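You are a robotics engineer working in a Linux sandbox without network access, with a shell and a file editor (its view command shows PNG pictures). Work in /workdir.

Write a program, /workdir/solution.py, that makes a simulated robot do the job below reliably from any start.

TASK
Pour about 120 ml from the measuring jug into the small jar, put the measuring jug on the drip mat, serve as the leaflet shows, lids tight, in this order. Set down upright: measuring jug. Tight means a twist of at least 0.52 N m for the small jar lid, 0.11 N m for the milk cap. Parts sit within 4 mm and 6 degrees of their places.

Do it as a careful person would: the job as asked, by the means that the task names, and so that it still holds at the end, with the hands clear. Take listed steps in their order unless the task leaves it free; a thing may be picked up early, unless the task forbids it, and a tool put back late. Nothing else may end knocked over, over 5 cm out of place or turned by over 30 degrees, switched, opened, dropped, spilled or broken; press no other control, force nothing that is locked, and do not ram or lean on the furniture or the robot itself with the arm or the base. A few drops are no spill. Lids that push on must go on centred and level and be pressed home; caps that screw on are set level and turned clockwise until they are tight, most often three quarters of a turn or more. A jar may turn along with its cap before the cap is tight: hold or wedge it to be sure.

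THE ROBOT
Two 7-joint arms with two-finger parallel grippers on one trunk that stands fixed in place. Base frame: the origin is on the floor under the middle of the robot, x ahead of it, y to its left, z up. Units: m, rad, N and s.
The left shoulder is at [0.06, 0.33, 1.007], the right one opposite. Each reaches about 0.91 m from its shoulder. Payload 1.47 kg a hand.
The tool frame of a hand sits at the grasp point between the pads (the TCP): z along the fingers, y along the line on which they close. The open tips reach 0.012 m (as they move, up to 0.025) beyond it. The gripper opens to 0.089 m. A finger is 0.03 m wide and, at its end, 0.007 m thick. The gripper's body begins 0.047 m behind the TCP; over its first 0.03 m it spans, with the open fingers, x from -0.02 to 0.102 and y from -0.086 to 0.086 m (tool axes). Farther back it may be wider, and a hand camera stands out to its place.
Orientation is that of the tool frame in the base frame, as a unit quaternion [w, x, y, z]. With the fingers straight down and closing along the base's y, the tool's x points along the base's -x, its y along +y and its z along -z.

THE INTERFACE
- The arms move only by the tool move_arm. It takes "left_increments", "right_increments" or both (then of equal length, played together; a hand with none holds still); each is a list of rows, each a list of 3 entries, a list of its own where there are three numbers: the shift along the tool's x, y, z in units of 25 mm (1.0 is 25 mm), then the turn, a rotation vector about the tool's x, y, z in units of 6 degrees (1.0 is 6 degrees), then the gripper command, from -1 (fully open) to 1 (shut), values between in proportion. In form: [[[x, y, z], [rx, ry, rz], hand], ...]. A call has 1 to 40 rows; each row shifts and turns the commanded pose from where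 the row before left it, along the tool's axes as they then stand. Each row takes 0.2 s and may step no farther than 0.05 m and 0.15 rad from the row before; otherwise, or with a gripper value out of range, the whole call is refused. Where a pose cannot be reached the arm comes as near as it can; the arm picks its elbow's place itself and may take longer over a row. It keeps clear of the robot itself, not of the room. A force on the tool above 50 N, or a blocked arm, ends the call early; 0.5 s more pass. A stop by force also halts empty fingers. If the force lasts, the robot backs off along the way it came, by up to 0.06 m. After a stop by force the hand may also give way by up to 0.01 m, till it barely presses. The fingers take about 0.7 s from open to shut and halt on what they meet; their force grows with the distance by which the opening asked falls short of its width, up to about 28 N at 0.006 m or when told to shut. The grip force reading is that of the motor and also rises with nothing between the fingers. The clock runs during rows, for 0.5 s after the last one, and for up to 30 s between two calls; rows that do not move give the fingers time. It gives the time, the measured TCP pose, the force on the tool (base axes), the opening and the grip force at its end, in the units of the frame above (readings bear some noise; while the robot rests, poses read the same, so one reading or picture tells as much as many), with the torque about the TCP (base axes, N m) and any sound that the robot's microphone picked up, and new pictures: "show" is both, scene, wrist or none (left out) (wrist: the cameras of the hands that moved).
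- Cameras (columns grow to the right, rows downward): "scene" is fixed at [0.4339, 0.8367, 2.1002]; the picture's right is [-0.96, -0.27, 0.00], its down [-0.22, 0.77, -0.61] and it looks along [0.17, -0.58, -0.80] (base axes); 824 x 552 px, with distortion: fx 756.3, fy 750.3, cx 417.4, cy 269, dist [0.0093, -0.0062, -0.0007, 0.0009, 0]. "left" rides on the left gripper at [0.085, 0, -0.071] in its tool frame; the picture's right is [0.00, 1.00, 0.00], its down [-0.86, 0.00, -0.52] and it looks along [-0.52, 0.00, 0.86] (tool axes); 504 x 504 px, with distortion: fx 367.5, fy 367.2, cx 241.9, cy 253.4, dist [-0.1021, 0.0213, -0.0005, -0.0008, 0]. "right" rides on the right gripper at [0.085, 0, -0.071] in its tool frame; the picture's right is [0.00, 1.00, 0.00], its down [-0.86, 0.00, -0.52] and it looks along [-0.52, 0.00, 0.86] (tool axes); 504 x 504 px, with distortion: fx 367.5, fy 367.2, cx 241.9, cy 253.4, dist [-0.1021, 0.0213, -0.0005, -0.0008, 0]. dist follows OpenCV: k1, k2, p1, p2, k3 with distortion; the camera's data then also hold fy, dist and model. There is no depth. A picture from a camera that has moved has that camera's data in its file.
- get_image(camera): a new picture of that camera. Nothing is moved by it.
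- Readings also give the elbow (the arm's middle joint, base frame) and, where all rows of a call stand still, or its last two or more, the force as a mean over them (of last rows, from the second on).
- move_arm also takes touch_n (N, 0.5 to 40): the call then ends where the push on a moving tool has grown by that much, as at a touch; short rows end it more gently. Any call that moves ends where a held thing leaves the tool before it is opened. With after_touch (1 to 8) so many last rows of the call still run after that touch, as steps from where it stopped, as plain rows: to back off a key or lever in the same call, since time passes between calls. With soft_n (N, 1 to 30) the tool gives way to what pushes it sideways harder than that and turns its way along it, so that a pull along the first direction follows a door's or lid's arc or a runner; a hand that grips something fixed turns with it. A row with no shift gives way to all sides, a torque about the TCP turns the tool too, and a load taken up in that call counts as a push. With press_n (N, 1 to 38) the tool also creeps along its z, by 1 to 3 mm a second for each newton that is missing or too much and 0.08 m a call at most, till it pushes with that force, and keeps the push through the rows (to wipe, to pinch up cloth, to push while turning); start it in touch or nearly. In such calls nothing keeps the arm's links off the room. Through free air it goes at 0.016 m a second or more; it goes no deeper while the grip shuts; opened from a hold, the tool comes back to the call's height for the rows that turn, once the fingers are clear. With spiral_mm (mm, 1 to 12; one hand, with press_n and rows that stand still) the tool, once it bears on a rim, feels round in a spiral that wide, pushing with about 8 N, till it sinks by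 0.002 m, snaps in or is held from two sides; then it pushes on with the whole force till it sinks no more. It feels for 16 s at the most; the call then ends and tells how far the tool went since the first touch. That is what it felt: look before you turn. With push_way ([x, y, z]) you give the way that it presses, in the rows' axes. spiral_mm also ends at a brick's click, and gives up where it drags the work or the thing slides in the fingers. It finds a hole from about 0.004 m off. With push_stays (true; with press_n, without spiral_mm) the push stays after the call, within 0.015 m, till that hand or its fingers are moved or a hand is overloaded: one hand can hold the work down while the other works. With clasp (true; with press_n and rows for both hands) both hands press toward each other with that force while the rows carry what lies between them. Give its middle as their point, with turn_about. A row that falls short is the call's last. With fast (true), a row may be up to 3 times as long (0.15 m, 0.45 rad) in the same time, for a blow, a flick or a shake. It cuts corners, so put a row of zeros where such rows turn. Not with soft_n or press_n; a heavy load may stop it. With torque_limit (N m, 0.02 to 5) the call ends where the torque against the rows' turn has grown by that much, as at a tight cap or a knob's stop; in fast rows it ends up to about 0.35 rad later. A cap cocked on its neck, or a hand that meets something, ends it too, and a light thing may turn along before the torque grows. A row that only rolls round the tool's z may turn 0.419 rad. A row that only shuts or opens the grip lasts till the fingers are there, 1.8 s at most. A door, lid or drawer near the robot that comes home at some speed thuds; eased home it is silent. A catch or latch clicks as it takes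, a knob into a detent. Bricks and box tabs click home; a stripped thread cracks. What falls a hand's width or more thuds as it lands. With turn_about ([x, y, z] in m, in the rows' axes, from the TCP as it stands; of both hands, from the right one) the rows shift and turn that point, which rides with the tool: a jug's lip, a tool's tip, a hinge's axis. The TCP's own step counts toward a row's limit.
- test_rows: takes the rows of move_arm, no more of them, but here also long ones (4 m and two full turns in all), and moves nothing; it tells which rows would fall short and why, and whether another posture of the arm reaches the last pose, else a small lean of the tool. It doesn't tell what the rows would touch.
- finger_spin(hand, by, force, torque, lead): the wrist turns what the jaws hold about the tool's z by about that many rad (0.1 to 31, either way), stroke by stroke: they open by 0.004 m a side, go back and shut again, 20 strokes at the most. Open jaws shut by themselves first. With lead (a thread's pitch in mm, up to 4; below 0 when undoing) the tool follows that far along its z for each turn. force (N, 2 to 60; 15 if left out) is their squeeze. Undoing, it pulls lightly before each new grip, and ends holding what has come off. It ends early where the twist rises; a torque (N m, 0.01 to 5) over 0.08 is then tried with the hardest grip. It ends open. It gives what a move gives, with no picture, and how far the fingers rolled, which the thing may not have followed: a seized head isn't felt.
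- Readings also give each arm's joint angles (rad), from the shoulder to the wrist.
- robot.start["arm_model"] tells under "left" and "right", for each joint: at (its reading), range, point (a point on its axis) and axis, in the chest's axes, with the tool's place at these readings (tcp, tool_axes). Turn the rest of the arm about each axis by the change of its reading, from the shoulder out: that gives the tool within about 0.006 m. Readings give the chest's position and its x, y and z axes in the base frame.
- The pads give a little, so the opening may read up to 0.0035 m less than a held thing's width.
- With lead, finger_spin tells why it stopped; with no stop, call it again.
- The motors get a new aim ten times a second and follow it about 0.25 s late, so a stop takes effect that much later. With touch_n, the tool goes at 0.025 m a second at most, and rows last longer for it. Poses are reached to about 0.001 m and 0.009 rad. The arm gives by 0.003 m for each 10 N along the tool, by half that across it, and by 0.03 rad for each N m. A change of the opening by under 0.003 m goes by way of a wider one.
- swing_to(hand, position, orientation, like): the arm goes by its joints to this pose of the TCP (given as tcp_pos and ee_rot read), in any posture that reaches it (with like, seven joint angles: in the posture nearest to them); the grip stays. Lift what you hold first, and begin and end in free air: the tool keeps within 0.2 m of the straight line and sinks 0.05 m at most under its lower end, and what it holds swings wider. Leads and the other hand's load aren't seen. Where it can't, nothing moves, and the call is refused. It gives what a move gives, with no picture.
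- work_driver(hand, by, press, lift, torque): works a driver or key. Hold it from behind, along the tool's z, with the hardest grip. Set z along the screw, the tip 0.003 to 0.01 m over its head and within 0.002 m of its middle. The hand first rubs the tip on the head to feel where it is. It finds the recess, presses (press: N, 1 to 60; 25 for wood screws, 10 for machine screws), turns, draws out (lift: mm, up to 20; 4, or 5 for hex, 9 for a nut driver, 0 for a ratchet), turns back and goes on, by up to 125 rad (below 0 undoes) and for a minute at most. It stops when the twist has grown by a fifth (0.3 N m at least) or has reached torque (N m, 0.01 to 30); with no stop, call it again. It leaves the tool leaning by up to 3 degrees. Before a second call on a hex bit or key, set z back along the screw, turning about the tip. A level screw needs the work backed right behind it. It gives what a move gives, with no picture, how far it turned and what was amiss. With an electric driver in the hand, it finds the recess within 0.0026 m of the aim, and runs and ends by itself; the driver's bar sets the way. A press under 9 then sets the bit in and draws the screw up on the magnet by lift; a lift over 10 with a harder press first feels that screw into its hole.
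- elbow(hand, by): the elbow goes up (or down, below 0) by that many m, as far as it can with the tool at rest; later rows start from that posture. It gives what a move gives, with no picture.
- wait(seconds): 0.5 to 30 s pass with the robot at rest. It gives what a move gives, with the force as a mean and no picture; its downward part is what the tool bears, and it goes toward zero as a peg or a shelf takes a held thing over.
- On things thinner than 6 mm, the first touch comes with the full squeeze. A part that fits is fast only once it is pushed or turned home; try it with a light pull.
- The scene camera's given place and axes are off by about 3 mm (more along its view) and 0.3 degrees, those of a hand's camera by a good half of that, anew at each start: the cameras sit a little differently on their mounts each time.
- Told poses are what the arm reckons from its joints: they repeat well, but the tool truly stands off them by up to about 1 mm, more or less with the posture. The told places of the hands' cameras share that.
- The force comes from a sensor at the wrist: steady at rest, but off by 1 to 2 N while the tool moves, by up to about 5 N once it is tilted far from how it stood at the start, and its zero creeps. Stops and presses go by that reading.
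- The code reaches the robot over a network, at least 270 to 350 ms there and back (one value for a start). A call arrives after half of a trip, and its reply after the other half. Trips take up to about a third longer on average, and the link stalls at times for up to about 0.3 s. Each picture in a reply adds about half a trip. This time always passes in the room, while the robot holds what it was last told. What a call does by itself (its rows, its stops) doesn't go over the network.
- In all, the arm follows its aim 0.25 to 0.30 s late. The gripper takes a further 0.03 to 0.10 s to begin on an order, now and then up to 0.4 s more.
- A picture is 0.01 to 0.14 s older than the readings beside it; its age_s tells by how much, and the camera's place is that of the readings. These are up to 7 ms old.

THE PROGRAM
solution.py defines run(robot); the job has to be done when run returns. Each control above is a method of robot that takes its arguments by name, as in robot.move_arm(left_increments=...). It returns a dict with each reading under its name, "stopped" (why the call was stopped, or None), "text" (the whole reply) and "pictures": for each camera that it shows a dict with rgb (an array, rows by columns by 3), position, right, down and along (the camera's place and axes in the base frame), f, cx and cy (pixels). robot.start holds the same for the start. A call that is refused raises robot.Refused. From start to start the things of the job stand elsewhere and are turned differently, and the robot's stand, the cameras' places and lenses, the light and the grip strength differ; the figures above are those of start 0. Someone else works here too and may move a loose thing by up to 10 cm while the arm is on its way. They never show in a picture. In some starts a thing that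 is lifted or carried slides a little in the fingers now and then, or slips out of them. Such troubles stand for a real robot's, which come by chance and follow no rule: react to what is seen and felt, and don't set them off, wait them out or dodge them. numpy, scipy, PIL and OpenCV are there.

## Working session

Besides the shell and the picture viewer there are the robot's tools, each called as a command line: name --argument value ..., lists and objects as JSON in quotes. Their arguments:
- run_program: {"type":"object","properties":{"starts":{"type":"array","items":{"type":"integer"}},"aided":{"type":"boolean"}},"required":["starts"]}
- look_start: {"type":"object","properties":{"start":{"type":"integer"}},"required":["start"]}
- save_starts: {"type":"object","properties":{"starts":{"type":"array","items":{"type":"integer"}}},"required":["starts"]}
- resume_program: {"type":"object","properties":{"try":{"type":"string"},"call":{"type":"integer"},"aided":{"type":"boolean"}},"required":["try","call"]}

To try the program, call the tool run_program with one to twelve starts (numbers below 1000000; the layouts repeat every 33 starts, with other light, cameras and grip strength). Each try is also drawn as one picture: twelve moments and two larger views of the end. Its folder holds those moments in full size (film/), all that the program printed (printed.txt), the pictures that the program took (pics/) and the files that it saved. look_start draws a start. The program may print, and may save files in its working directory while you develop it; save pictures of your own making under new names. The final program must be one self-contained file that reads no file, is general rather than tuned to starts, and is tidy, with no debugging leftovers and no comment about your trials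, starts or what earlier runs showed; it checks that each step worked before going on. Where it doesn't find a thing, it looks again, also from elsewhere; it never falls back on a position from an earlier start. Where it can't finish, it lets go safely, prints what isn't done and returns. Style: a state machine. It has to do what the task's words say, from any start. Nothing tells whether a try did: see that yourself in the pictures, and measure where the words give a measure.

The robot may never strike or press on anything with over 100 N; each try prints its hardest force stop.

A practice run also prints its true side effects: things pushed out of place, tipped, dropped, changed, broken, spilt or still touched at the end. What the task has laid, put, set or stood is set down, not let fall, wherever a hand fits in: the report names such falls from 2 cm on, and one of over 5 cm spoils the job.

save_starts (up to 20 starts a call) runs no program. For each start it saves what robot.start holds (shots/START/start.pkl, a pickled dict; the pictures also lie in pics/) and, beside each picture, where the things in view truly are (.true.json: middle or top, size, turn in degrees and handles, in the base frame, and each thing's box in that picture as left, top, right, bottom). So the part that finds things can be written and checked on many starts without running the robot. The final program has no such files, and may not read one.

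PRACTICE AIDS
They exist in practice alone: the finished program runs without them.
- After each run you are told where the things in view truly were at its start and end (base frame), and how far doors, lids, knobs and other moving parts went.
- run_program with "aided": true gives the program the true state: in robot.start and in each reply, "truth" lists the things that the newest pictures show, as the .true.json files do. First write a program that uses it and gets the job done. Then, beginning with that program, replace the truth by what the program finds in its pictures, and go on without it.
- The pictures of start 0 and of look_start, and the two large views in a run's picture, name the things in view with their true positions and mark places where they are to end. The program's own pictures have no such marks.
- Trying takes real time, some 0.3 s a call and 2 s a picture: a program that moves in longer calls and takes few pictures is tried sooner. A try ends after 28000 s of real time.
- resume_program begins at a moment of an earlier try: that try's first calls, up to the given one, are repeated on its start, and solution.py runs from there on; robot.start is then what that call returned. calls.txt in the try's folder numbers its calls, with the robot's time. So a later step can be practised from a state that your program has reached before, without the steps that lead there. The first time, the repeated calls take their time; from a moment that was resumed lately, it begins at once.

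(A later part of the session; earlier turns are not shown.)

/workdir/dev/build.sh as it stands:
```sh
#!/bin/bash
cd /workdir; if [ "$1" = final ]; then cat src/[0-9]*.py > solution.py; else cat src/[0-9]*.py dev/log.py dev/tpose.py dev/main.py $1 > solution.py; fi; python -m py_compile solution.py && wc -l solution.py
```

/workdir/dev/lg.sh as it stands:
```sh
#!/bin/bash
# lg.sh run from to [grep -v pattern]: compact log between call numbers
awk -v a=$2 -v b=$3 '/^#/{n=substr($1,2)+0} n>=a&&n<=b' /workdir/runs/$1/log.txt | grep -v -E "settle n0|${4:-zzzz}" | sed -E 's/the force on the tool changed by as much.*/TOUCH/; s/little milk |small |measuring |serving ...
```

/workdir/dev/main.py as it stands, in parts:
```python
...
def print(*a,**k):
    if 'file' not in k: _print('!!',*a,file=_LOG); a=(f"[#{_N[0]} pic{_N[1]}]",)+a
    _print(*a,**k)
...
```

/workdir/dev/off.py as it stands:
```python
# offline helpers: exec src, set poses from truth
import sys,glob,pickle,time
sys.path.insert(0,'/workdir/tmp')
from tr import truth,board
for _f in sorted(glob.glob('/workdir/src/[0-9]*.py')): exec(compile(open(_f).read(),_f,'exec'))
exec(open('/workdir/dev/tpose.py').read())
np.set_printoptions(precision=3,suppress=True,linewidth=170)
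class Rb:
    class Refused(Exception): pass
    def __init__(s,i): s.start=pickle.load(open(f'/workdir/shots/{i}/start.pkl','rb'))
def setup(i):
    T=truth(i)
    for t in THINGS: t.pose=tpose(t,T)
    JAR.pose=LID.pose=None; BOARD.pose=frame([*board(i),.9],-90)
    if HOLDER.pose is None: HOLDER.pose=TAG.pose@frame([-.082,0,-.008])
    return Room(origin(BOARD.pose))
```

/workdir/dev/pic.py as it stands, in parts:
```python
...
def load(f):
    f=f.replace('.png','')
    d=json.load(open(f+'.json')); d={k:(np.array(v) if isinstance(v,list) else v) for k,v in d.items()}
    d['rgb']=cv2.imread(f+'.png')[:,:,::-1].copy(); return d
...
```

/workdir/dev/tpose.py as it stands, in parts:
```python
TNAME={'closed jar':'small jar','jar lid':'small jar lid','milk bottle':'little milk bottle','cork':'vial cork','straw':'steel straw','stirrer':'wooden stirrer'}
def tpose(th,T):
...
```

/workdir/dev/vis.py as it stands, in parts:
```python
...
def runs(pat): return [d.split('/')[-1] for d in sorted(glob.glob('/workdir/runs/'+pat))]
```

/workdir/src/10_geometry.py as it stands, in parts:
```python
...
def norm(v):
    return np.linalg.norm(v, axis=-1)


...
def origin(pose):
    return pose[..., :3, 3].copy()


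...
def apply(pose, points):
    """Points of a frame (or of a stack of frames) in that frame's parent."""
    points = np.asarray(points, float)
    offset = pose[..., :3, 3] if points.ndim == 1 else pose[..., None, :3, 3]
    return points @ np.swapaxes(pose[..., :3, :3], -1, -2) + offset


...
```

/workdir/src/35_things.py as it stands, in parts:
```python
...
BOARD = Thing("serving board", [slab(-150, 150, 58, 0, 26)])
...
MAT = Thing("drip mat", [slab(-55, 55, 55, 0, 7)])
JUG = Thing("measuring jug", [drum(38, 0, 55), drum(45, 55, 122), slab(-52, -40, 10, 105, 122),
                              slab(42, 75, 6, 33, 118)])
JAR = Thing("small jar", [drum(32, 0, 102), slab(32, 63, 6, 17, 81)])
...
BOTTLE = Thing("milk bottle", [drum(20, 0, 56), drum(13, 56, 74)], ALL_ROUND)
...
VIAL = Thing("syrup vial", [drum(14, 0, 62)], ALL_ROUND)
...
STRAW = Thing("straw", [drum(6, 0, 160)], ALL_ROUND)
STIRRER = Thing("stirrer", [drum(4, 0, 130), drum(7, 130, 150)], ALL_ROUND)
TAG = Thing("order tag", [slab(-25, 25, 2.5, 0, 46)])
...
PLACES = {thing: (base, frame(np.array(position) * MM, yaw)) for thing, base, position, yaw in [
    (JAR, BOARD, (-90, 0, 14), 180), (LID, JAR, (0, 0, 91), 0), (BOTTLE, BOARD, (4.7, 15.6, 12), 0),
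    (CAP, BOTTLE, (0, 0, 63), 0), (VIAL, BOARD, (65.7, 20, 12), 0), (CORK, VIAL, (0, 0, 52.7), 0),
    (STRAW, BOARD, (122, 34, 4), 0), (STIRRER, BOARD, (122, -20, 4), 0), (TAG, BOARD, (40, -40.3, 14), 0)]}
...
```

```bash
cd /workdir && for r in 178 160 181 137 173 189; do echo "== $r"; grep -B3 -A12 '^!! [a-z]' runs/018_start$r/log.txt | grep -v '^#\|^--\|OTHER\|STATE' | cut -c1-150; done; dev/lg.sh 018_start181 558 612 'travel|insert/move' | cut -c1-420
```

```text
== 178
PIC 37 left set_down/hover/look_in_hand 
   INHAND measuring jug l0.68 n1177 moved[ 1.2 -0.1  0.4] [-0.   0.6 -0. ] err(0.0,-1.2,0.6) yaw0.1 lean0.6/0 was(0.1,-0.6,0.5) yaw0.1 lean0.1/0
   TRACK drip mat l0.00 c0.00 n0 moved[0. 0. 0.] err(-1.2,0.0,0.2) yaw-0.1 lean0.1/0
!! put_jug_on_mat: the drip mat is in doubt: it is not seen in its place
PIC 38 right recover/locate/look_at 
   FIND drip mat 1p q0.83 h1 [0.588 0.005 0.9  ] err(-1.8,-0.5,0.6) yaw-0.3 lean0.1/0 cpu0.2
PIC 39 right locate/close_up/look_at 
   FIND drip mat 2p q0.93 h1 [0.59  0.005 0.9  ] err(0.3,-0.5,0.5) yaw-0.2 lean0.1/0 cpu0.3
== 160
PIC 65 left rearrange/pick/close_on 
   TRACK milk bottle l0.21 c0.18 n657 moved[-12.1   2.8   0. ] err(-116.1,-42.9,0.5) lean90.0/90
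!! seat_bottle: the milk bottle is in doubt: it is not seen in its place
PIC 66 left recover/locate/look_at 
   FIND milk bottle 1p q0.79 h1 [0.581 0.463 0.92 ] err(1.2,0.3,0.0) lean90.0/90 cpu1.0
PIC 67 left locate/close_up/look_at 
   FIND milk bottle 2p q0.84 h1 [0.58  0.464 0.92 ] err(0.0,0.8,0.3) lean90.1/90 cpu1.7
PIC 92 left seat/insert/release 
   TRACK straw l0.40 c0.45 n174 moved[ 1. -0. -0.] err(0.2,0.1,-0.0) lean0.2/0
   FIND straw 1p q0.57 h1 [ 0.73  -0.031  0.91 ] err(-99.8,-40.1,-74.0) lean90.0/0 cpu2.1
!! seat_straw: the straw is in doubt: it seems to be elsewhere
PIC 93 left recover/locate/look_at 
   FIND straw 1p q0.53 h1 [0.75  0.008 0.905] err(0.3,-0.3,0.7) lean0.5/0 cpu1.9
PIC 94 right locate/close_up/look_at 
   FIND straw 2p q0.56 h1 [0.75  0.008 0.905] err(0.3,0.1,0.7) lean0.1/0 cpu3.8
== 181
PIC 60 right fetch/pick/close_on 
   TRACK milk bottle l0.10 c0.25 n470 moved[3.2 3.4 0. ] err(-29.4,-50.2,-0.1) lean0.0/0
!! seat_bottle: the milk bottle is in doubt: it is not seen in its place
PIC 61 left recover/locate/look_at 
   FIND milk bottle 1p q0.74 h1 [0.458 0.254 0.9  ] err(0.4,-0.5,-0.0) lean0.0/0 cpu1.0
PIC 62 left locate/close_up/look_at 
   FIND milk bottle 2p q0.82 h1 [0.458 0.255 0.9  ] err(0.3,-0.4,-0.0) lean0.0/0 cpu1.9
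!! seat_tag: the order tag did not go into its place
PIC 92 right insert/hover/look_in_hand 
   INHAND order tag l0.74 n171 moved[-0.1  0.   0.2] [ 0.  0. -0.] err(-0.0,0.2,-0.7) yaw-0.2 lean0.2/0 was(-0.1,0.3,-0.5) yaw-0.2 lean0.2/0
   TRACK serving board l0.58 c0.65 n969 moved[ 0.3 -0.1  0.1] err(-0.4,0.8,-0.6) yaw-0.4 lean0.2/0
PIC 93 left seat/insert/look_across 
== 137
PIC 79 left set_down/hover/look_in_hand 
   INHAND cork l0.57 n226 moved[-12.6   0.1   8.5] [  0.6 -24.6   0.1] err(7.2,7.1,-1.5) lean24.6/28 was(-0.2,-0.3,-3.5) lean0.1/28
!! fit_cork: the cork has swung in the fingers
PIC 80 left insert/hover/look_in_hand 
   INHAND cork l0.52 n237 moved[1.5 0.  3. ] [-0. -0.  0.] err(7.9,-0.4,-4.8) lean0.1/4 was(8.2,-0.4,-1.5) lean0.1/4
   TRACK syrup vial l0.71 c0.64 n465 moved[-0.7 -0.5 -0. ] err(-0.9,0.3,0.0) lean0.0/0
PIC 81 left seat/insert/look_in_hand 
   INHAND cork l0.51 n234 moved[ 0.1 -0.1 -0.1] [-0.  -0.1 -0. ] err(7.7,0.1,-4.4) lean0.4/4 was(7.8,0.1,-4.5) lean0.4/4
== 173
PIC 78 left fetch/pick/close_on 
   TRACK straw l0.39 c0.45 n170 moved[ 0.2 -0.4 -0. ] err(0.9,-1.1,0.5) lean0.2/0
   FIND straw 1p q0.61 h1 [0.615 0.131 0.914] err(39.2,137.1,-74.0) lean90.0/0 cpu1.2
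!! seat_straw: the straw is in doubt: it seems to be elsewhere
PIC 79 left recover/locate/look_at 
   FIND straw 1p q0.68 h1 [0.577 0.073 0.908] err(1.4,-0.4,0.4) lean0.2/0 cpu0.5
PIC 80 left locate/close_up/look_at 
   FIND straw 2p q0.72 h1 [0.577 0.073 0.908] err(1.4,-0.6,0.2) lean0.2/0 cpu1.1
== 189
PIC 81 left fetch/pick/close_on 
   TRACK straw l0.33 c0.45 n174 moved[-0.5 -0.5 -0. ] err(-0.3,-0.3,-0.3) lean0.1/0
   FIND straw 1p q0.50 h1 [0.379 0.085 0.906] err(-123.7,-35.7,-82.0) lean90.0/0 cpu1.9
!! seat_straw: the straw is in doubt: it seems to be elsewhere
PIC 82 right recover/locate/look_at 
   FIND straw 1p q0.74 h1 [0.503 0.041 0.908] err(-0.2,0.4,-0.1) lean0.2/0 cpu0.5

#558 1016.7 r seat/insert/lower n11 touch_n=4 [.6266,-.0083,.973] [-.3,-.4,.3] [-.01,.04,-.01] .0049 25.8 y90.0 TOUCH
#559 1018.2 r seat/insert/lower n8 touch_n=4 [.6266,-.0083,.973] [-.1,-.5,.4] [-.02,.01,.0] .0049 26.3 y90.0 TOUCH
#564 1024.8 r seat/insert/lower n11 touch_n=4 [.6259,-.0081,.9731] [.2,-.5,.2] [-.02,.0,.01] .0049 26.1 y90.0 TOUCH
#565 1026.1 r seat/insert/lower n8 touch_n=4 [.6258,-.008,.9733] [.1,-.7,.2] [-.05,-.01,.0] .0049 26.9 y90.0 TOUCH
#569 1031.3 r seat/insert/lower n10 touch_n=4 [.6243,-.0084,.9728] [1.2,-.1,.6] [-.02,.0,-.02] .0049 26.4 y89.8 TOUCH
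#570 1032.8 r seat/insert/lower n8 touch_n=4 [.6243,-.0083,.9729] [1.0,-.2,.7] [-.03,.01,-.03] .0049 26.9 y90.0 TOUCH
#575 1039.4 r seat/insert/lower n11 touch_n=4 [.6247,-.0088,.9723] [1.2,.1,.9] [.02,.0,-.03] .0049 26.8 y90.0 TOUCH
#576 1041.0 r seat/insert/lower n8 touch_n=4 [.6243,-.0086,.9724] [1.0,.1,.3] [-.08,.04,-.02] .0049 26.2 y89.8 TOUCH
#582 1048.8 r seat/insert/lower n11 touch_n=4 [.6251,-.0087,.9724] [.8,-.5,.2] [.04,.02,-.01] .0049 26.3 y89.8 TOUCH
#583 1050.3 r seat/insert/lower n8 touch_n=4 [.6252,-.0088,.9724] [.6,.0,.5] [-.03,-.03,-.01] .0049 26.3 y90.3 TOUCH
#589 1058.3 r seat/insert/lower n11 touch_n=4 [.6254,-.009,.9719] [.6,.0,.1] [-.06,.08,-.01] .0049 26.7 y89.9 TOUCH
#590 1059.7 r seat/insert/lower n8 touch_n=4 [.6254,-.009,.972] [.5,.2,.0] [-.07,.07,-.01] .0049 27.1 y89.9 TOUCH
!! seat_tag: the order tag did not go into its place
#592 1062.8 r free_hands/withdraw/move n5 [.6251,-.009,1.0201] [-.1,-.2,-.2] [.02,-.03,.0] .0049 26.3 y89.9 
STATE seat_tag after call 592 | P92r | INHAND order tag l0.74 n171 moved[-.1 . .2] [. . -.] err(-.0,.2,-.7) yaw-.2 lean0.2/0 was(-.1,.3,-.5) yaw-.2 lean0.2/0 | TRACK board l0.58 c0.65 n969 moved[.3 -.1 .1] err(-.4,.8,-.6) yaw-.4 lean0.2/0
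#598 1072.5 l insert/look_across/grip n1 [.4993,-.0089,1.0117] [.5,.1,-.2] [.0,-.03,-.02] .0889 .0 y-8.1 | P93l | P94r | INHAND order tag l0.69 n416 moved[1.1 .1 -1.] [-. .1 .2] err(.1,.4,.3) yaw0.0 lean0.2/0 was(-.0,-.6,-.7) yaw-.2 lean0.2/0 | P95r | TRACK board l0.63 c0.62 n826 moved[-.2 -. -.2] err(-.6,.7,-.7) yaw-.0 lean0.2/0
#606 1085.6 r seat/insert/lower n13 touch_n=4 [.6249,-.0093,.9624] [.6,.1,.8] [-.03,.05,.01] .0049 26.4 y89.7 TOUCH
#607 1086.8 r insert/release/grip n1 [.6249,-.0093,.9623] [.3,.2,.2] [-.04,.02,.0] .0189 .0 y89.7 
#608 1088.9 r release/withdraw/move n6 [.6242,-.0099,1.0216] [.2,.2,-.3] [-.04,.01,.0] .0189 .1 y89.7 | P96r | TRACK order tag l0.70 c0.40 n313 moved[-.7 -. -.] err(-.4,.7,-.0) yaw0.9 lean0.5/0
STATE inspect after call 610
```

```bash
cd /workdir && for d in runs/01[48]_*; do echo -n "${d:5} "; grep LEVEL $d/log.txt | awk '{printf "%s(%s)@%s ",$2,substr($3,2),substr($4,5)}' | cut -c1-220; echo; done; grep -n "JAR_ML_PER_M\|FILLINGS =" src/38_looks.py; dev/lg.sh 018_start137 448 476 'travel' | cut -c1-330
```

```text
014_start133 70.5(.04)@55.0 144.0(.11)@59.0 144.5(.10)@63.0 147.0(.10)@67.0 29.0(.61)@71.0 72.0(.79)@75.0 103.5(.11)@79.0 116.5(.19)@82.1 114.0(.91)@82.1 117.0(.91)@83.5 117.0(.89)@83.5 

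014_start135 78.0(.07)@55.0 79.0(.08)@59.0 78.5(.07)@63.0 14.5(.86)@67.0 52.0(.88)@71.0 86.5(.04)@75.0 114.5(.13)@79.0 111.5(.88)@80.0 128.0(.12)@81.7 123.0(.86)@81.7 

014_start137 60.5(.06)@55.0 60.0(.05)@59.0 52.5(.05)@63.0 20.5(.58)@67.0 51.0(.69)@71.0 84.5(.05)@75.0 112.0(.92)@79.0 121.5(.01)@80.5 118.0(.79)@80.5 

014_start138 7.0(.06)@55.0 133.0(.06)@59.0 42.5(.06)@63.0 17.5(.61)@67.0 59.0(.80)@71.0 87.0(.80)@75.0 113.0(.79)@79.0 122.5(.92)@80.3 119.0(.70)@80.3 

014_start141 186.0(.30)@55.0 186.5(.30)@59.0 186.0(.28)@63.0 18.0(.02)@67.0 54.5(.81)@71.0 90.5(.00)@75.0 109.5(.47)@78.7 119.5(.57)@80.6 119.0(.55)@80.6 

014_start146 67.0(.08)@55.0 5.0(.07)@59.0 5.0(.08)@63.0 14.5(.36)@67.0 48.5(.73)@71.0 87.0(.81)@75.0 113.5(.75)@79.0 113.5(.50)@80.2 125.5(.81)@81.5 121.5(.54)@81.5 

014_start151 2.0(.11)@55.0 3.0(.06)@59.0 5.0(.07)@63.0 17.0(.57)@67.0 63.0(.72)@71.0 93.0(.01)@75.0 112.0(.07)@78.4 121.0(.02)@79.8 119.0(.82)@79.8 

014_start152 102.0(.05)@55.0 108.5(.07)@59.0 109.0(.07)@63.0 19.5(.74)@67.0 58.0(.97)@71.0 88.0(.90)@75.0 112.5(.17)@79.0 118.5(.85)@80.4 117.5(.88)@80.4 

014_start154 
014_start159 76.5(.08)@55.0 2.0(.09)@59.0 2.0(.11)@63.0 2.0(.48)@67.0 48.5(.94)@71.0 76.5(.81)@75.0 108.5(.97)@79.0 119.5(.09)@81.2 119.0(.89)@81.2 

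014_start160 62.0(.09)@55.0 2.0(.18)@59.0 2.0(.17)@63.0 17.0(.47)@67.0 51.5(.81)@71.0 86.0(.64)@75.0 117.5(.76)@79.0 120.0(.79)@79.0 

014_start162 125.0(.07)@55.0 125.0(.06)@59.0 125.5(.05)@63.0 21.0(.55)@67.0 60.5(.92)@71.0 91.0(.87)@75.0 114.0(.12)@78.6 116.0(.74)@79.7 119.5(.86)@80.5 123.5(.43)@80.5 

018_start137 137.5(.06)@55.0 128.0(.06)@59.0 136.0(.07)@63.0 14.0(.38)@67.0 57.0(.51)@71.0 91.0(.74)@75.0 110.5(.72)@78.6 114.0(.59)@80.4 124.5(.83)@81.6 119.5(.58)@81.6 

018_start151 2.5(.12)@55.0 2.0(.06)@59.0 4.0(.08)@63.0 14.0(.46)@67.0 64.0(.78)@71.0 95.5(.94)@75.0 115.0(.10)@78.1 115.0(.88)@79.0 117.5(.87)@79.9 117.0(.87)@79.9 

018_start152 77.5(.05)@55.0 2.0(.04)@59.0 2.0(.05)@63.0 17.0(.63)@67.0 56.5(.89)@71.0 91.0(.16)@75.0 108.0(.15)@78.6 116.0(.92)@80.9 121.0(.00)@81.7 121.0(.96)@81.7 

018_start154 59.0(.07)@55.0 59.0(.09)@59.0 59.5(.09)@63.0 12.5(.79)@67.0 54.0(.90)@71.0 87.0(.83)@75.0 113.5(.17)@79.0 120.0(.18)@80.2 119.0(.77)@80.2 

018_start160 62.0(.09)@55.0 2.0(.19)@59.0 2.0(.16)@63.0 28.5(.84)@67.0 61.5(.83)@71.0 91.0(.76)@75.0 110.0(.67)@78.6 125.0(.91)@80.5 121.5(.53)@80.5 

018_start173 2.0(.05)@55.0 2.0(.09)@59.0 2.0(.07)@63.0 17.0(.65)@67.0 58.0(.73)@71.0 90.5(.76)@75.0 109.5(.58)@78.7 123.5(.76)@80.6 118.5(.52)@80.6 

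018_start178 171.0(.11)@55.0 171.0(.10)@59.0 171.0(.10)@63.0 5.5(.41)@67.0 53.5(.71)@71.0 80.5(.61)@75.0 111.0(.69)@79.0 119.5(.70)@80.7 117.5(.57)@80.7 

018_start181 187.0(.16)@55.0 187.5(.17)@59.0 5.0(.18)@63.0 21.5(.67)@67.0 63.0(.97)@71.0 95.0(.98)@75.0 117.0(.72)@78.1 114.5(.43)@78.1 115.5(.47)@79.1 118.5(.49)@80.0 118.0(.46)@80.0 

018_start183 163.5(.13)@55.0 149.0(.17)@59.0 149.0(.16)@63.0 8.5(.58)@67.0 54.5(.86)@71.0 87.0(.84)@75.0 106.0(.60)@79.0 123.0(.64)@81.6 117.0(.49)@81.6 

018_start186 2.0(.06)@55.0 2.0(.06)@59.0 78.5(.07)@63.0 13.5(.61)@67.0 59.0(.54)@71.0 93.5(.06)@75.0 114.0(.97)@78.3 113.0(.74)@79.4 129.0(.20)@80.8 124.0(.80)@80.8 

018_start189 185.0(.45)@55.0 185.0(.45)@59.0 185.0(.46)@63.0 24.5(.79)@67.0 65.0(.76)@71.0 93.5(.93)@75.0 111.0(.94)@78.3 121.0(.89)@80.0 124.5(.98)@80.0 

018_start196 2.0(.05)@55.0 2.0(.06)@59.0 2.0(.08)@63.0 14.5(.72)@67.0 63.5(.82)@71.0 95.0(.93)@75.0 111.0(.06)@78.1 116.5(.89)@79.7 118.0(.86)@80.4 118.0(.86)@80.4 


#449 879.3 l pick/close_on/move n2 [.4088,.2291,.9634] [-.1,.2,-.3] [-.04,.01,-.04] .038 .0 y-149.9 
#450 882.0 l pick/close_on/reach_in n9 touch_n=7 [.3818,.2121,.9319] [.1,-.1,-.1] [.01,.0,-.06] .038 .0 y-149.9 
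#451 883.6 l close_on/squeeze/grip n1 [.382,.2123,.932] [.0,.0,-.2] [.01,-.01,-.06] .0238 24.1 y-149.9 
#452 885.4 l lift/withdraw/move n5 [.3822,.2128,.9768] [.1,.0,-.6] [-.02,.03,-.06] .0238 24.1 y-149.9 | P79l | INHAND cork l0.57 n226 moved[-12.6 .1 8.5] [.6 -24.6 .1] err(7.2,7.1,-1.5) lean24.6/28 was(-.2,-.3,-3.5) lean0.1/28
!! fit_cork: the cork has swung in the fingers
STATE fit_cork after call 456 | P80l | INHAND cork l0.52 n237 moved[1.5 . 3.] [-. -. .] err(7.9,-.4,-4.8) lean0.1/4 was(8.2,-.4,-1.5) lean0.1/4 | TRACK vial l0.71 c0.64 n465 moved[-.7 -.5 -.] err(-.9,.3,.0) lean0.0/0
#462 902.4 l seat/insert/move n4 [.6152,.0641,1.0248] [-.3,.0,-.5] [-.03,-.03,-.05] .0238 23.7 y-180.0 | P81l | INHAND cork l0.51 n234 moved[.1 -.1 -.1] [-. -.1 -.] err(7.7,.1,-4.4) lean0.4/4 was(7.8,.1,-4.5) lean0.4/4 | TRACK vial l0.72 c0.73 n447 moved[.2 -. .] err(-.7,.3,.0) lean0.0/0
#465 905.7 l seat/insert/move n2 [.6158,.0653,1.0203] [-.4,-.2,-.3] [-.01,-.03,-.03] .0238 23.6 y-180.0 
#467 908.2 l seat/insert/move n1 [.6157,.0645,1.0205] [-.5,-.1,-.3] [.0,-.05,-.04] .0238 24.1 y-180.0 
#468 910.6 l seat/insert/lower n9 touch_n=4 [.6162,.0641,1.0126] [-.6,-.2,.3] [.01,-.06,-.03] .0238 24.0 y-180.0 TOUCH
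#469 912.2 l seat/insert/lower n5 touch_n=4 [.6164,.0638,1.0126] [-.8,.1,.7] [.0,-.07,-.03] .0238 24.2 y-180.0 TOUCH
#470 913.4 l insert/release/grip n1 [.6164,.0637,1.0126] [-.6,-.2,-.4] [-.01,-.06,-.04] .0376 .1 y-180.0 
#471 915.7 l release/withdraw/move n7 [.5946,.065,1.0687] [-.4,-.1,-.7] [-.01,-.06,-.04] .0376 .1 y-180.0 | P82l | TRACK cork l0.40 c0.51 n198 moved[-1. .2 -.] err(-3.1,-.2,1.0) lean0.0/23 | FIND cork 1p q0.51 h1 [.723 .056 .908] err(78.8,-7.6,-61.9) lean34.4/23 cpu1.8
#475 923.1 l fit_cork/press_cork/grip n1 [.6352,.0639,1.0594] [-.3,.1,-.5] [-.02,-.02,-.06] .0 19.9 y-150.1 
#476 924.5 l fit_cork/press_cork/move n2 [.6342,.0647,1.0234] [-.3,-.2,-.6] [.02,-.02,-.07] .0 19.4 y-150.1 
```

```bash
cd /workdir; grep -n "JAR_ML_PER_M" src/*.py | cut -c1-200; grep -n "  JAR:" -A3 src/38_looks.py | cut -c1-200; python - <<'EOF'
import json
for t in json.load(open('/workdir/shots/0/pics/000_scene.true.json')):
    if t['name'] in('small jar','measuring jug','vial cork'): print(t)
EOF
```

```text
src/40_vision.py:8:JAR_FLOOR, JAR_ML_PER_M = 0.0062, 2700
src/42_eyes.py:288:        points = origin(JAR.pose) + sides + (JAR_FLOOR + FILLINGS[:, None, None, None] / JAR_ML_PER_M) * Z
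128:    JAR: glass_jar(Look(4)).wall((28.2, 88), (28.2, 101)).ring(28.2, 102).ring(25.4, 102).ring(31.7, 78),
129-    LID: closure(Look(3, (10, 56, 56, GREEN)), 31.3, 0, GREEN).ring(29.5, 0),
130-    CAP: closure(Look(2.5, (10, 28, 28, BLUE)), 16.25, 0, BLUE).ring(14, 0),
131-    BOTTLE: Look(2.5, (22, 32, 32, CREAM)).solid((19, 0), (20, 2), (20, 45), (12.4, 58), (12, 74))Traceback (most recent call last):
  File "<stdin>", line 3, in <module>
TypeError: string indices must be integers, not 'str'
```

```bash
cd /workdir && cat > dev/final.py <<'EOF'
# final offsets from the truth in the records of aided runs
exec(open('/workdir/dev/vis.py').read())
import sys
for run in runs(sys.argv[1]):
    T={}
    for f in sorted(glob.glob(f'/workdir/runs/{run}/rec/[0-9]*.pkl')): T.update(pickle.load(open(f,'rb'))['truth'])
    if 'serving board' not in T: continue
    B=tpose(BOARD,T); out=[]
    for p in JAR,BOTTLE,VIAL,STRAW,STIRRER,TAG:
        t=T[TNAME.get(p.name,p.name)]; mid=apply(tpose(p,T),p.height/2*Z); d=(mid-apply(B@PLACES[p][1],p.height/2*Z))*1000
        out.append(f"{p.name.split()[-1]} {norm(d):.1f}/{t['tilt']}")
    out.append('cork tilt %s'%T['vial cork']['tilt']); out.append('jug %.1f'%(1000*norm((origin(tpose(JUG,T))-origin(tpose(MAT,T)))[:2])))
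    print(run[:3],run[9:],*out,sep=' | ')
EOF
python dev/final.py '01[48]*' | cut -c1-170; python - <<'EOF'
import pickle,glob
f=sorted(glob.glob('/workdir/runs/018_start181/rec/[0-9]*.pkl'))[-1]
T=pickle.load(open(f,'rb'))['truth']
for k in 'wooden stirrer','serving board','small jar','milk cap': print(T.get(k))
EOF
for r in 196 189 178; do n=$(grep -n 'STATE fit_cap' runs/018_start$r/log.txt | head -1 | cut -d: -f1); awk -v n=$n 'NR>n' runs/018_start$r/log.txt | awk '/STATE seat_vial/{exit}1' | grep 'wind/turn\|bear_down\|wind/grip/reach' | sed -E 's/^(#[0-9]+) [0-9.]+ . (\S+) .*\] (\[.*\]) \[.*,(.*)\] ([0-9.]+) ([0-9.]+) (y\S+).*/\2 \3 \4 \7/' | sed -E 's/\[.*,(.*)\]/F\1/; s/fit_cap\///' | tr '\n' ';'; echo; done
```

```text
014 | 133 | jar 1.0/0 | bottle 1.4/0 | vial 1.6/0 | straw 1.4/0 | stirrer 0.0/0 | tag 0.7/0 | cork tilt 0 | jug 2.9
014 | 135 | jar 2.2/0 | bottle 0.5/0 | vial 1.6/0 | straw 1.0/0 | stirrer 0.0/0 | tag 1.2/0 | cork tilt 0 | jug 6.1
014 | 137 | jar 1.6/0 | bottle 251.9/0 | vial 178.0/0 | straw 177.1/0 | stirrer 131.4/0 | tag 103.0/0 | cork tilt 180 | jug 0.6
014 | 138 | jar 2.0/0 | bottle 0.5/0 | vial 1.6/0 | straw 0.0/0 | stirrer 0.0/0 | tag 0.3/0 | cork tilt 0 | jug 1.7
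014 | 141 | jar 0.3/0 | bottle 1.4/0 | vial 1.6/0 | straw 0.0/0 | stirrer 0.0/0 | tag 0.3/0 | cork tilt 0 | jug 6.0
014 | 146 | jar 1.0/0 | bottle 0.5/0 | vial 0.3/0 | straw 0.0/0 | stirrer 1.4/0 | tag 1.2/0 | cork tilt 0 | jug 2.6
014 | 151 | jar 1.5/0 | bottle 1.4/0 | vial 321.5/0 | straw 148.5/0 | stirrer 113.1/0 | tag 80.6/0 | cork tilt 180 | jug 0.5
014 | 152 | jar 2.2/0 | bottle 248.7/0 | vial 385.3/0 | straw 169.1/0 | stirrer 122.5/0 | tag 94.9/0 | cork tilt 0 | jug 1.8
014 | 154 | jar 333.0/0 | bottle 256.8/0 | vial 103.9/48 | straw 169.1/0 | stirrer 122.5/0 | tag 94.9/0 | cork tilt 0 | jug 315.8
014 | 159 | jar 0.6/0 | bottle 0.5/0 | vial 0.7/0 | straw 1.0/0 | stirrer 1.0/0 | tag 0.3/0 | cork tilt 0 | jug 1.5
014 | 160 | jar 0.3/0 | bottle 369.1/90 | vial 126.3/0 | straw 181.1/0 | stirrer 134.8/0 | tag 108.0/0 | cork tilt 0 | jug 0.6
014 | 162 | jar 1.6/0 | bottle 0.9/0 | vial 0.7/0 | straw 0.0/0 | stirrer 2.2/3 | tag 0.3/0 | cork tilt 0 | jug 1.5
018 | 137 | jar 0.8/0 | bottle 1.4/0 | vial 1.0/0 | straw 1.0/0 | stirrer 2.2/2 | tag 0.3/0 | cork tilt 0 | jug 2.0
018 | 151 | jar 0.8/0 | bottle 0.9/0 | vial 0.3/0 | straw 1.0/0 | stirrer 1.4/0 | tag 0.3/0 | cork tilt 0 | jug 2.8
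018 | 152 | jar 1.1/0 | bottle 1.4/0 | vial 0.3/0 | straw 1.0/0 | stirrer 1.4/0 | tag 0.3/0 | cork tilt 0 | jug 2.4
018 | 154 | jar 1.3/0 | bottle 0.5/0 | vial 1.0/0 | straw 1.0/0 | stirrer 1.4/0 | tag 1.6/0 | cork tilt 0 | jug 2.8
018 | 160 | jar 0.8/0 | bottle 0.5/0 | vial 0.3/0 | straw 1.0/0 | stirrer 1.0/0 | tag 0.3/0 | cork tilt 0 | jug 2.7
018 | 173 | jar 0.9/0 | bottle 0.5/0 | vial 0.3/0 | straw 0.0/0 | stirrer 0.0/0 | tag 1.3/0 | cork tilt 0 | jug 1.8
018 | 178 | jar 1.9/0 | bottle 0.5/0 | vial 0.3/0 | straw 0.0/0 | stirrer 1.0/0 | tag 1.0/0 | cork tilt 0 | jug 2.0
018 | 181 | jar 1.9/0 | bottle 1.4/0 | vial 0.7/0 | straw 1.4/0 | stirrer 4.5/4 | tag 0.7/0 | cork tilt 0 | jug 4.6
018 | 183 | jar 1.1/0 | bottle 1.4/0 | vial 1.3/0 | straw 1.0/0 | stirrer 4.1/4 | tag 0.3/0 | cork tilt 0 | jug 0.3
018 | 186 | jar 417.7/87 | bottle 320.1/0 | vial 190.7/0 | straw 191.2/0 | stirrer 144.9/0 | tag 117.1/0 | cork tilt 0 | jug 3.2
018 | 189 | jar 0.8/0 | bottle 1.6/0 | vial 0.3/0 | straw 1.4/0 | stirrer 1.0/0 | tag 1.0/0 | cork tilt 0 | jug 3.0
018 | 196 | jar 1.5/0 | bottle 1.4/0 | vial 1.0/0 | straw 1.0/0 | stirrer 1.0/0 | tag 1.0/0 | cork tilt 0 | jug 1.7
{'name': 'wooden stirrer', 'centre': [0.642, -0.09, 0.979], 'size': [0.014, 0.014, 0.15], 'yaw': -89.0, 'tilt': 4, 'foot_top_z': [0.904, 1.054]}
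{'name': 'serving board', 'centre': [0.666, 0.03, 0.913], 'size': [0.3, 0.116, 0.026], 'yaw': -90.0, 'tilt': 0, 'foot_top_z': [0.9, 0.926]}
{'name': 'small jar', 'centre': [0.668, 0.135, 0.965], 'size': [0.095, 0.064, 0.102], 'yaw': 89.0, 'tilt': 0, 'foot_top_z': [0.914, 1.016], 'handles': [[0.668, 0.175, 0.967]]}
{'name': 'milk cap', 'centre': [0.683, 0.025, 0.982], 'size': [0.034, 0.034, 0.014], 'yaw': -93.0, 'tilt': 0, 'foot_top_z': [0.975, 0.989]}
wind/grip/reach_in F-0.1 0.01 y45.0;wind/turn F12.6 0.03 y-155.0;wind/grip/reach_in F-0.4 0.01 y44.8;wind/turn F12.5 0.02 y-154.7;wind/grip/reach_in F-0.2 0.01 y45.0;wind/turn F0.8 0.0 y-87.4;bear_down/grip/grip F0.0 0.01 y-87.4;bear_down/grip/turn F0.1 0.01 y45.0;bear_down/grip/settle F0.0 0.01 y45.0;bear_down/grip/reach_in F-0.1 0.0 y45.2;bear_down/turn F14.1 0.1 y33.4;bear_down/turn F14.2 0.1 y21.6;bear_down/turn F17.9 0.13 y9.6;bear_down/turn F18.7 0.16 y-2.3;bear_down/turn F19.8 0.15 y-14.2;bear_down F2.7 0.04 y-14.8;
wind/grip/reach_in F0.5 0.02 y30.0;wind/turn F11.9 0.04 y-169.9;wind/grip/reach_in F-0.1 0.0 y30.0;wind/turn F12.5 -0.01 y-169.8;wind/grip/reach_in F0.2 0.0 y29.9;wind/turn F1.2 0.0 y-100.6;bear_down/grip/grip F0.3 0.0 y-100.6;bear_down/grip/turn F0.6 0.0 y30.1;bear_down/grip/settle F0.4 0.01 y30.0;bear_down/grip/reach_in F0.1 0.01 y30.0;bear_down/turn F13.8 0.05 y18.4;bear_down/turn F15.1 0.16 y6.3;bear_down/turn F16.9 0.14 y-5.6;bear_down/turn F18.6 0.21 y-17.2;bear_down F2.7 0.03 y-17.9;
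wind/grip/reach_in F-0.5 0.0 y45.0;wind/turn F13.0 0.02 y-154.9;wind/grip/reach_in F-0.9 0.0 y44.9;wind/turn F9.9 0.02 y-155.0;wind/grip/reach_in F-0.8 0.0 y45.0;wind/turn F-0.3 0.01 y-80.3;bear_down/grip/grip F-0.6 0.0 y-80.3;bear_down/grip/turn F-0.6 0.0 y45.0;bear_down/grip/settle F-0.5 0.0 y44.8;bear_down/grip/reach_in F-0.7 0.0 y44.8;bear_down/turn F13.4 0.08 y33.6;bear_down/turn F16.2 0.16 y21.6;bear_down/turn F16.8 0.15 y9.6;bear_down F2.2 0.01 y9.2;
```

```bash
cd /workdir && for r in 018_start181 018_start183 014_start162 018_start137 018_start173 018_start196; do echo "== $r"; awk '/STATE seat_stirrer/{f=1}/STATE seat_tag/{f=0} f||/TRACK stirrer|INHAND stirrer/' runs/$r/log.txt | grep 'stirrer l\|lower\|release/grip\|squeeze' | sed -E 's/^#[0-9]+ [0-9.]+ //; s/the force on.*/T/; s/\b0\././g; s/stirrer //' | cut -c1-140 | tail -9; done
```

```text
== 018_start181
   TRACK l0.68 c0.44 n147 moved[-.1 -.1 -. ] err(-.2,.2,-.4) lean0.1/0
r close_on/squeeze/grip n1 [.5289,-.1349,1.0548] [.2,-.3,.5] [.03,.02,.01] .014 27.9 y44.8  
   INHAND l0.61 n283 moved[-.3 -.3 -.1] [-.1  .1 -. ] err(-.8,.8,-.8) lean0.3/0 was(-.5,.9,-.8) lean0.1/0
   INHAND l0.59 n283 moved[ .1  .  -. ] [. . .] err(-1.2,1.0,-.3) lean0.3/0 was(-1.2,1.0,-.4) lean0.3/0
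r seat/insert/lower n15 touch_n=4 [.6432,-.092,1.0508] [.2,-.2,.8] [.02,-.04,.0] .014 28.2 y45.4 T
r insert/release/grip n1 [.6432,-.092,1.0508] [.2,-.1,.4] [-.01,.01,.02] .0283 .1 y45.4  
   TRACK l0.51 c0.11 n157 moved[ 1.4 -1.2  . ] err(.4,.2,-.1) lean3.6/3
   TRACK l0.55 c0.70 n489 moved[-.8 -.4 -. ] err(.2,.9,-.3) lean3.5/4
== 018_start183
   TRACK l0.62 c0.41 n158 moved[ .3  .  -. ] err(1.0,-.2,-.1) lean0.1/0
r close_on/squeeze/grip n1 [.4943,-.1629,1.0549] [.6,-.3,-1.0] [.11,.07,-.03] .0139 27.9 y50.0  
   INHAND l0.52 n298 moved[-.1 -.5  .3] [-.2  .1  . ] err(-.1,1.0,-.9) lean0.1/0 was(.1,.7,-.6) lean0.3/0
   INHAND l0.55 n291 moved[-.1  .   . ] [-. -. -.] err(-.2,.4,-.6) lean0.1/0 was(-.2,.5,-.5) lean0.1/0
r seat/insert/lower n15 touch_n=4 [.5936,-.0935,1.0509] [.7,.0,-.3] [.07,.07,-.04] .0139 28.1 y44.7 T
r insert/release/grip n1 [.5936,-.0935,1.0508] [.7,.0,-.7] [.06,.09,-.05] .0284 .1 y44.7  
   TRACK l0.56 c0.44 n136 moved[ 1.1 -.5  . ] err(.5,.1,-.2) lean3.9/4
   TRACK l0.58 c0.80 n487 moved[-.1 -.8 -. ] err(-.0,-.1,.7) lean4.3/4
== 014_start162
   TRACK l0.65 c0.58 n157 moved[-.   .2 -. ] err(.0,.9,-1.3) lean0.1/0
   INHAND l0.60 n298 moved[-.5 -.6 -.1] [ .2  .2 -. ] err(-.5,1.5,-1.2) lean0.5/0 was(-.4,1.0,-1.1) lean0.3/0
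   INHAND l0.57 n298 moved[.2 .1 . ] [-.  -.1 -. ] err(-.8,.9,-.9) lean0.3/0 was(-.8,1.0,-.9) lean0.3/0
   TRACK l0.61 c0.43 n127 moved[-.5 -.8  . ] err(.3,-.0,-.1) lean3.0/3
   TRACK l0.66 c0.70 n518 moved[-1.   .9  .1] err(-.5,1.0,-.2) lean2.8/3
== 018_start137
   TRACK l0.61 c0.44 n153 moved[.7 .7 . ] err(-.5,.2,-.2) lean0.3/0
l close_on/squeeze/grip n1 [.4716,-.0353,1.0555] [-.1,-.2,-.6] [-.03,.01,-.05] .0135 23.8 y-81.0  
   INHAND l0.56 n279 moved[.5 .2 .3] [-.1 -.1  . ] err(.0,.4,-.2) lean0.2/0 was(-.2,.8,-.0) lean0.1/0
   INHAND l0.54 n286 moved[.1 .2 . ] [-.  -.1  . ] err(-.3,.1,-.1) lean0.3/0 was(-.2,.2,-.1) lean0.3/0
l seat/insert/lower n16 touch_n=4 [.5946,.01,1.0521] [-.1,-.1,-.3] [-.05,-.03,-.04] .0135 24.3 y-59.8 T
l insert/release/grip n1 [.5946,.0099,1.052] [-.3,.0,-.4] [-.04,-.02,-.04] .0284 .1 y-59.8  
   TRACK l0.67 c0.44 n173 moved[ .3 -1.4  . ] err(-.4,-1.0,-.1) lean2.8/2
   TRACK l0.60 c0.78 n482 moved[ 1.5  2.  -.1] err(-.6,.0,.0) lean2.8/2
== 018_start173
   TRACK l0.64 c0.44 n153 moved[-.1  .8  . ] err(.4,.1,.6) lean0.1/0
l close_on/squeeze/grip n1 [.5751,.0356,1.0557] [-.6,.2,.4] [.0,-.08,.01] .0139 26.7 y-45.4  
   INHAND l0.70 n294 moved[-.1 -.5  .7] [ .   .2 -. ] err(.3,.3,.1) lean0.3/0 was(-.0,.2,.8) lean0.2/0
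   INHAND l0.68 n294 moved[-.1 -.   .1] [ .  . -.] err(-.1,.3,-.2) lean0.3/0 was(-.1,.3,-.1) lean0.3/0
l seat/insert/lower n18 touch_n=4 [.6937,.0596,1.0519] [-.4,-.1,1.3] [.03,-.03,.01] .0139 26.8 y-29.9 T
l insert/release/grip n1 [.6944,.0588,1.0514] [-.1,-.1,.6] [.03,.01,.0] .0285 .1 y-29.9  
   TRACK l0.63 c0.44 n153 moved[-1.   .4 -. ] err(-.2,1.0,-.0) lean0.6/0
   TRACK l0.64 c0.74 n496 moved[ .6 -.5  . ] err(.2,-.2,.4) lean0.5/0
== 018_start196
   TRACK l0.58 c0.44 n152 moved[-.9  1.3  . ] err(-.4,.8,-1.0) lean0.1/0
l close_on/squeeze/grip n1 [.5291,.0687,1.0548] [-.8,.3,-.3] [-.04,-.11,.04] .0134 27.9 y-78.1  
   INHAND l0.66 n274 moved[.8 .1 .2] [-.  -.2 -. ] err(-.6,.2,-1.8) lean0.1/0 was(-.9,.8,-1.8) lean0.1/0
   INHAND l0.65 n273 moved[ .2  .1 -. ] [-.1 -.   . ] err(-.2,.1,-1.5) lean0.4/1 was(-.3,.2,-1.6) lean0.4/1
l seat/insert/lower n15 touch_n=4 [.6447,.1095,1.0506] [-.5,-.2,.3] [.01,-.1,.03] .0134 28.0 y-60.1 T
l insert/release/grip n1 [.6446,.1095,1.0505] [-.6,-.1,.0] [.03,-.08,.03] .0285 .0 y-60.1  
   TRACK l0.68 c0.44 n154 moved[-.4 -.8 -. ] err(-.8,-.6,-.0) lean0.5/0
   TRACK l0.65 c0.80 n489 moved[.9 1.5 . ] err(-.6,.4,.0) lean0.3/0
```

```bash
cd /workdir && sed -n '/^class Match/,/^class Finder/p' src/40_vision.py | head -60; grep -n "CORK" src/38_looks.py | cut -c1-200; cat dev/resume.sh; grep STATE runs/018_start183/log.txt | tr '\n' ';' | sed 's/STATE //g; s/after call //g'
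```

```text
class Match:
    """How well pictures bear out a pose of a thing."""

    def __init__(self, pose, outlines):
        self.pose = pose
        lengths = np.array([outline.lengths.sum() for outline in outlines])
        lines, colours = np.array([(outline.closeness(), outline.in_colour()) for outline in outlines]).reshape(-1, 2).T
        self.length = lengths.sum()
        self.lines, self.colours = lines @ lengths / (self.length + 20), colours @ lengths / (self.length + 20)
        self.quality = 0.7 * self.lines + 0.3 * self.colours
        self.evidence = (self.quality - 0.3) * np.sqrt(self.length) * (1.1 if lean_of(pose) < 35 else 1)
        self.handle_seen = True


class Finder:
137:    CORK: Look(2, (13, 18, 18, BROWN)).solid((7.2, 0), (7.5, 8.9), (12, 9), (12, 19.5), (10.5, 21))
#!/bin/bash
# resume.sh run call [state at which to stop]: dev build that restores the job's state saved after that call (see STATE lines in log.txt)
cd /workdir; dev/build.sh; echo "RESUME=('$1',$2${3:+,'$3'})" >> solution.py; tail -1 solution.py
survey 0;stage_jar 31;open_jar 51;lay_lid_aside 111;take_jug 124;pour 138;put_jug_on_mat 173;put_jug_on_mat 183;seat_jar 183;fit_lid 209;tighten_lid 245;face_handle 295;seat_bottle 321;fit_cap 364;seat_vial 423;fit_cork 448;seat_straw 472;seat_stirrer 495;seat_tag 518;inspect 559;
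```

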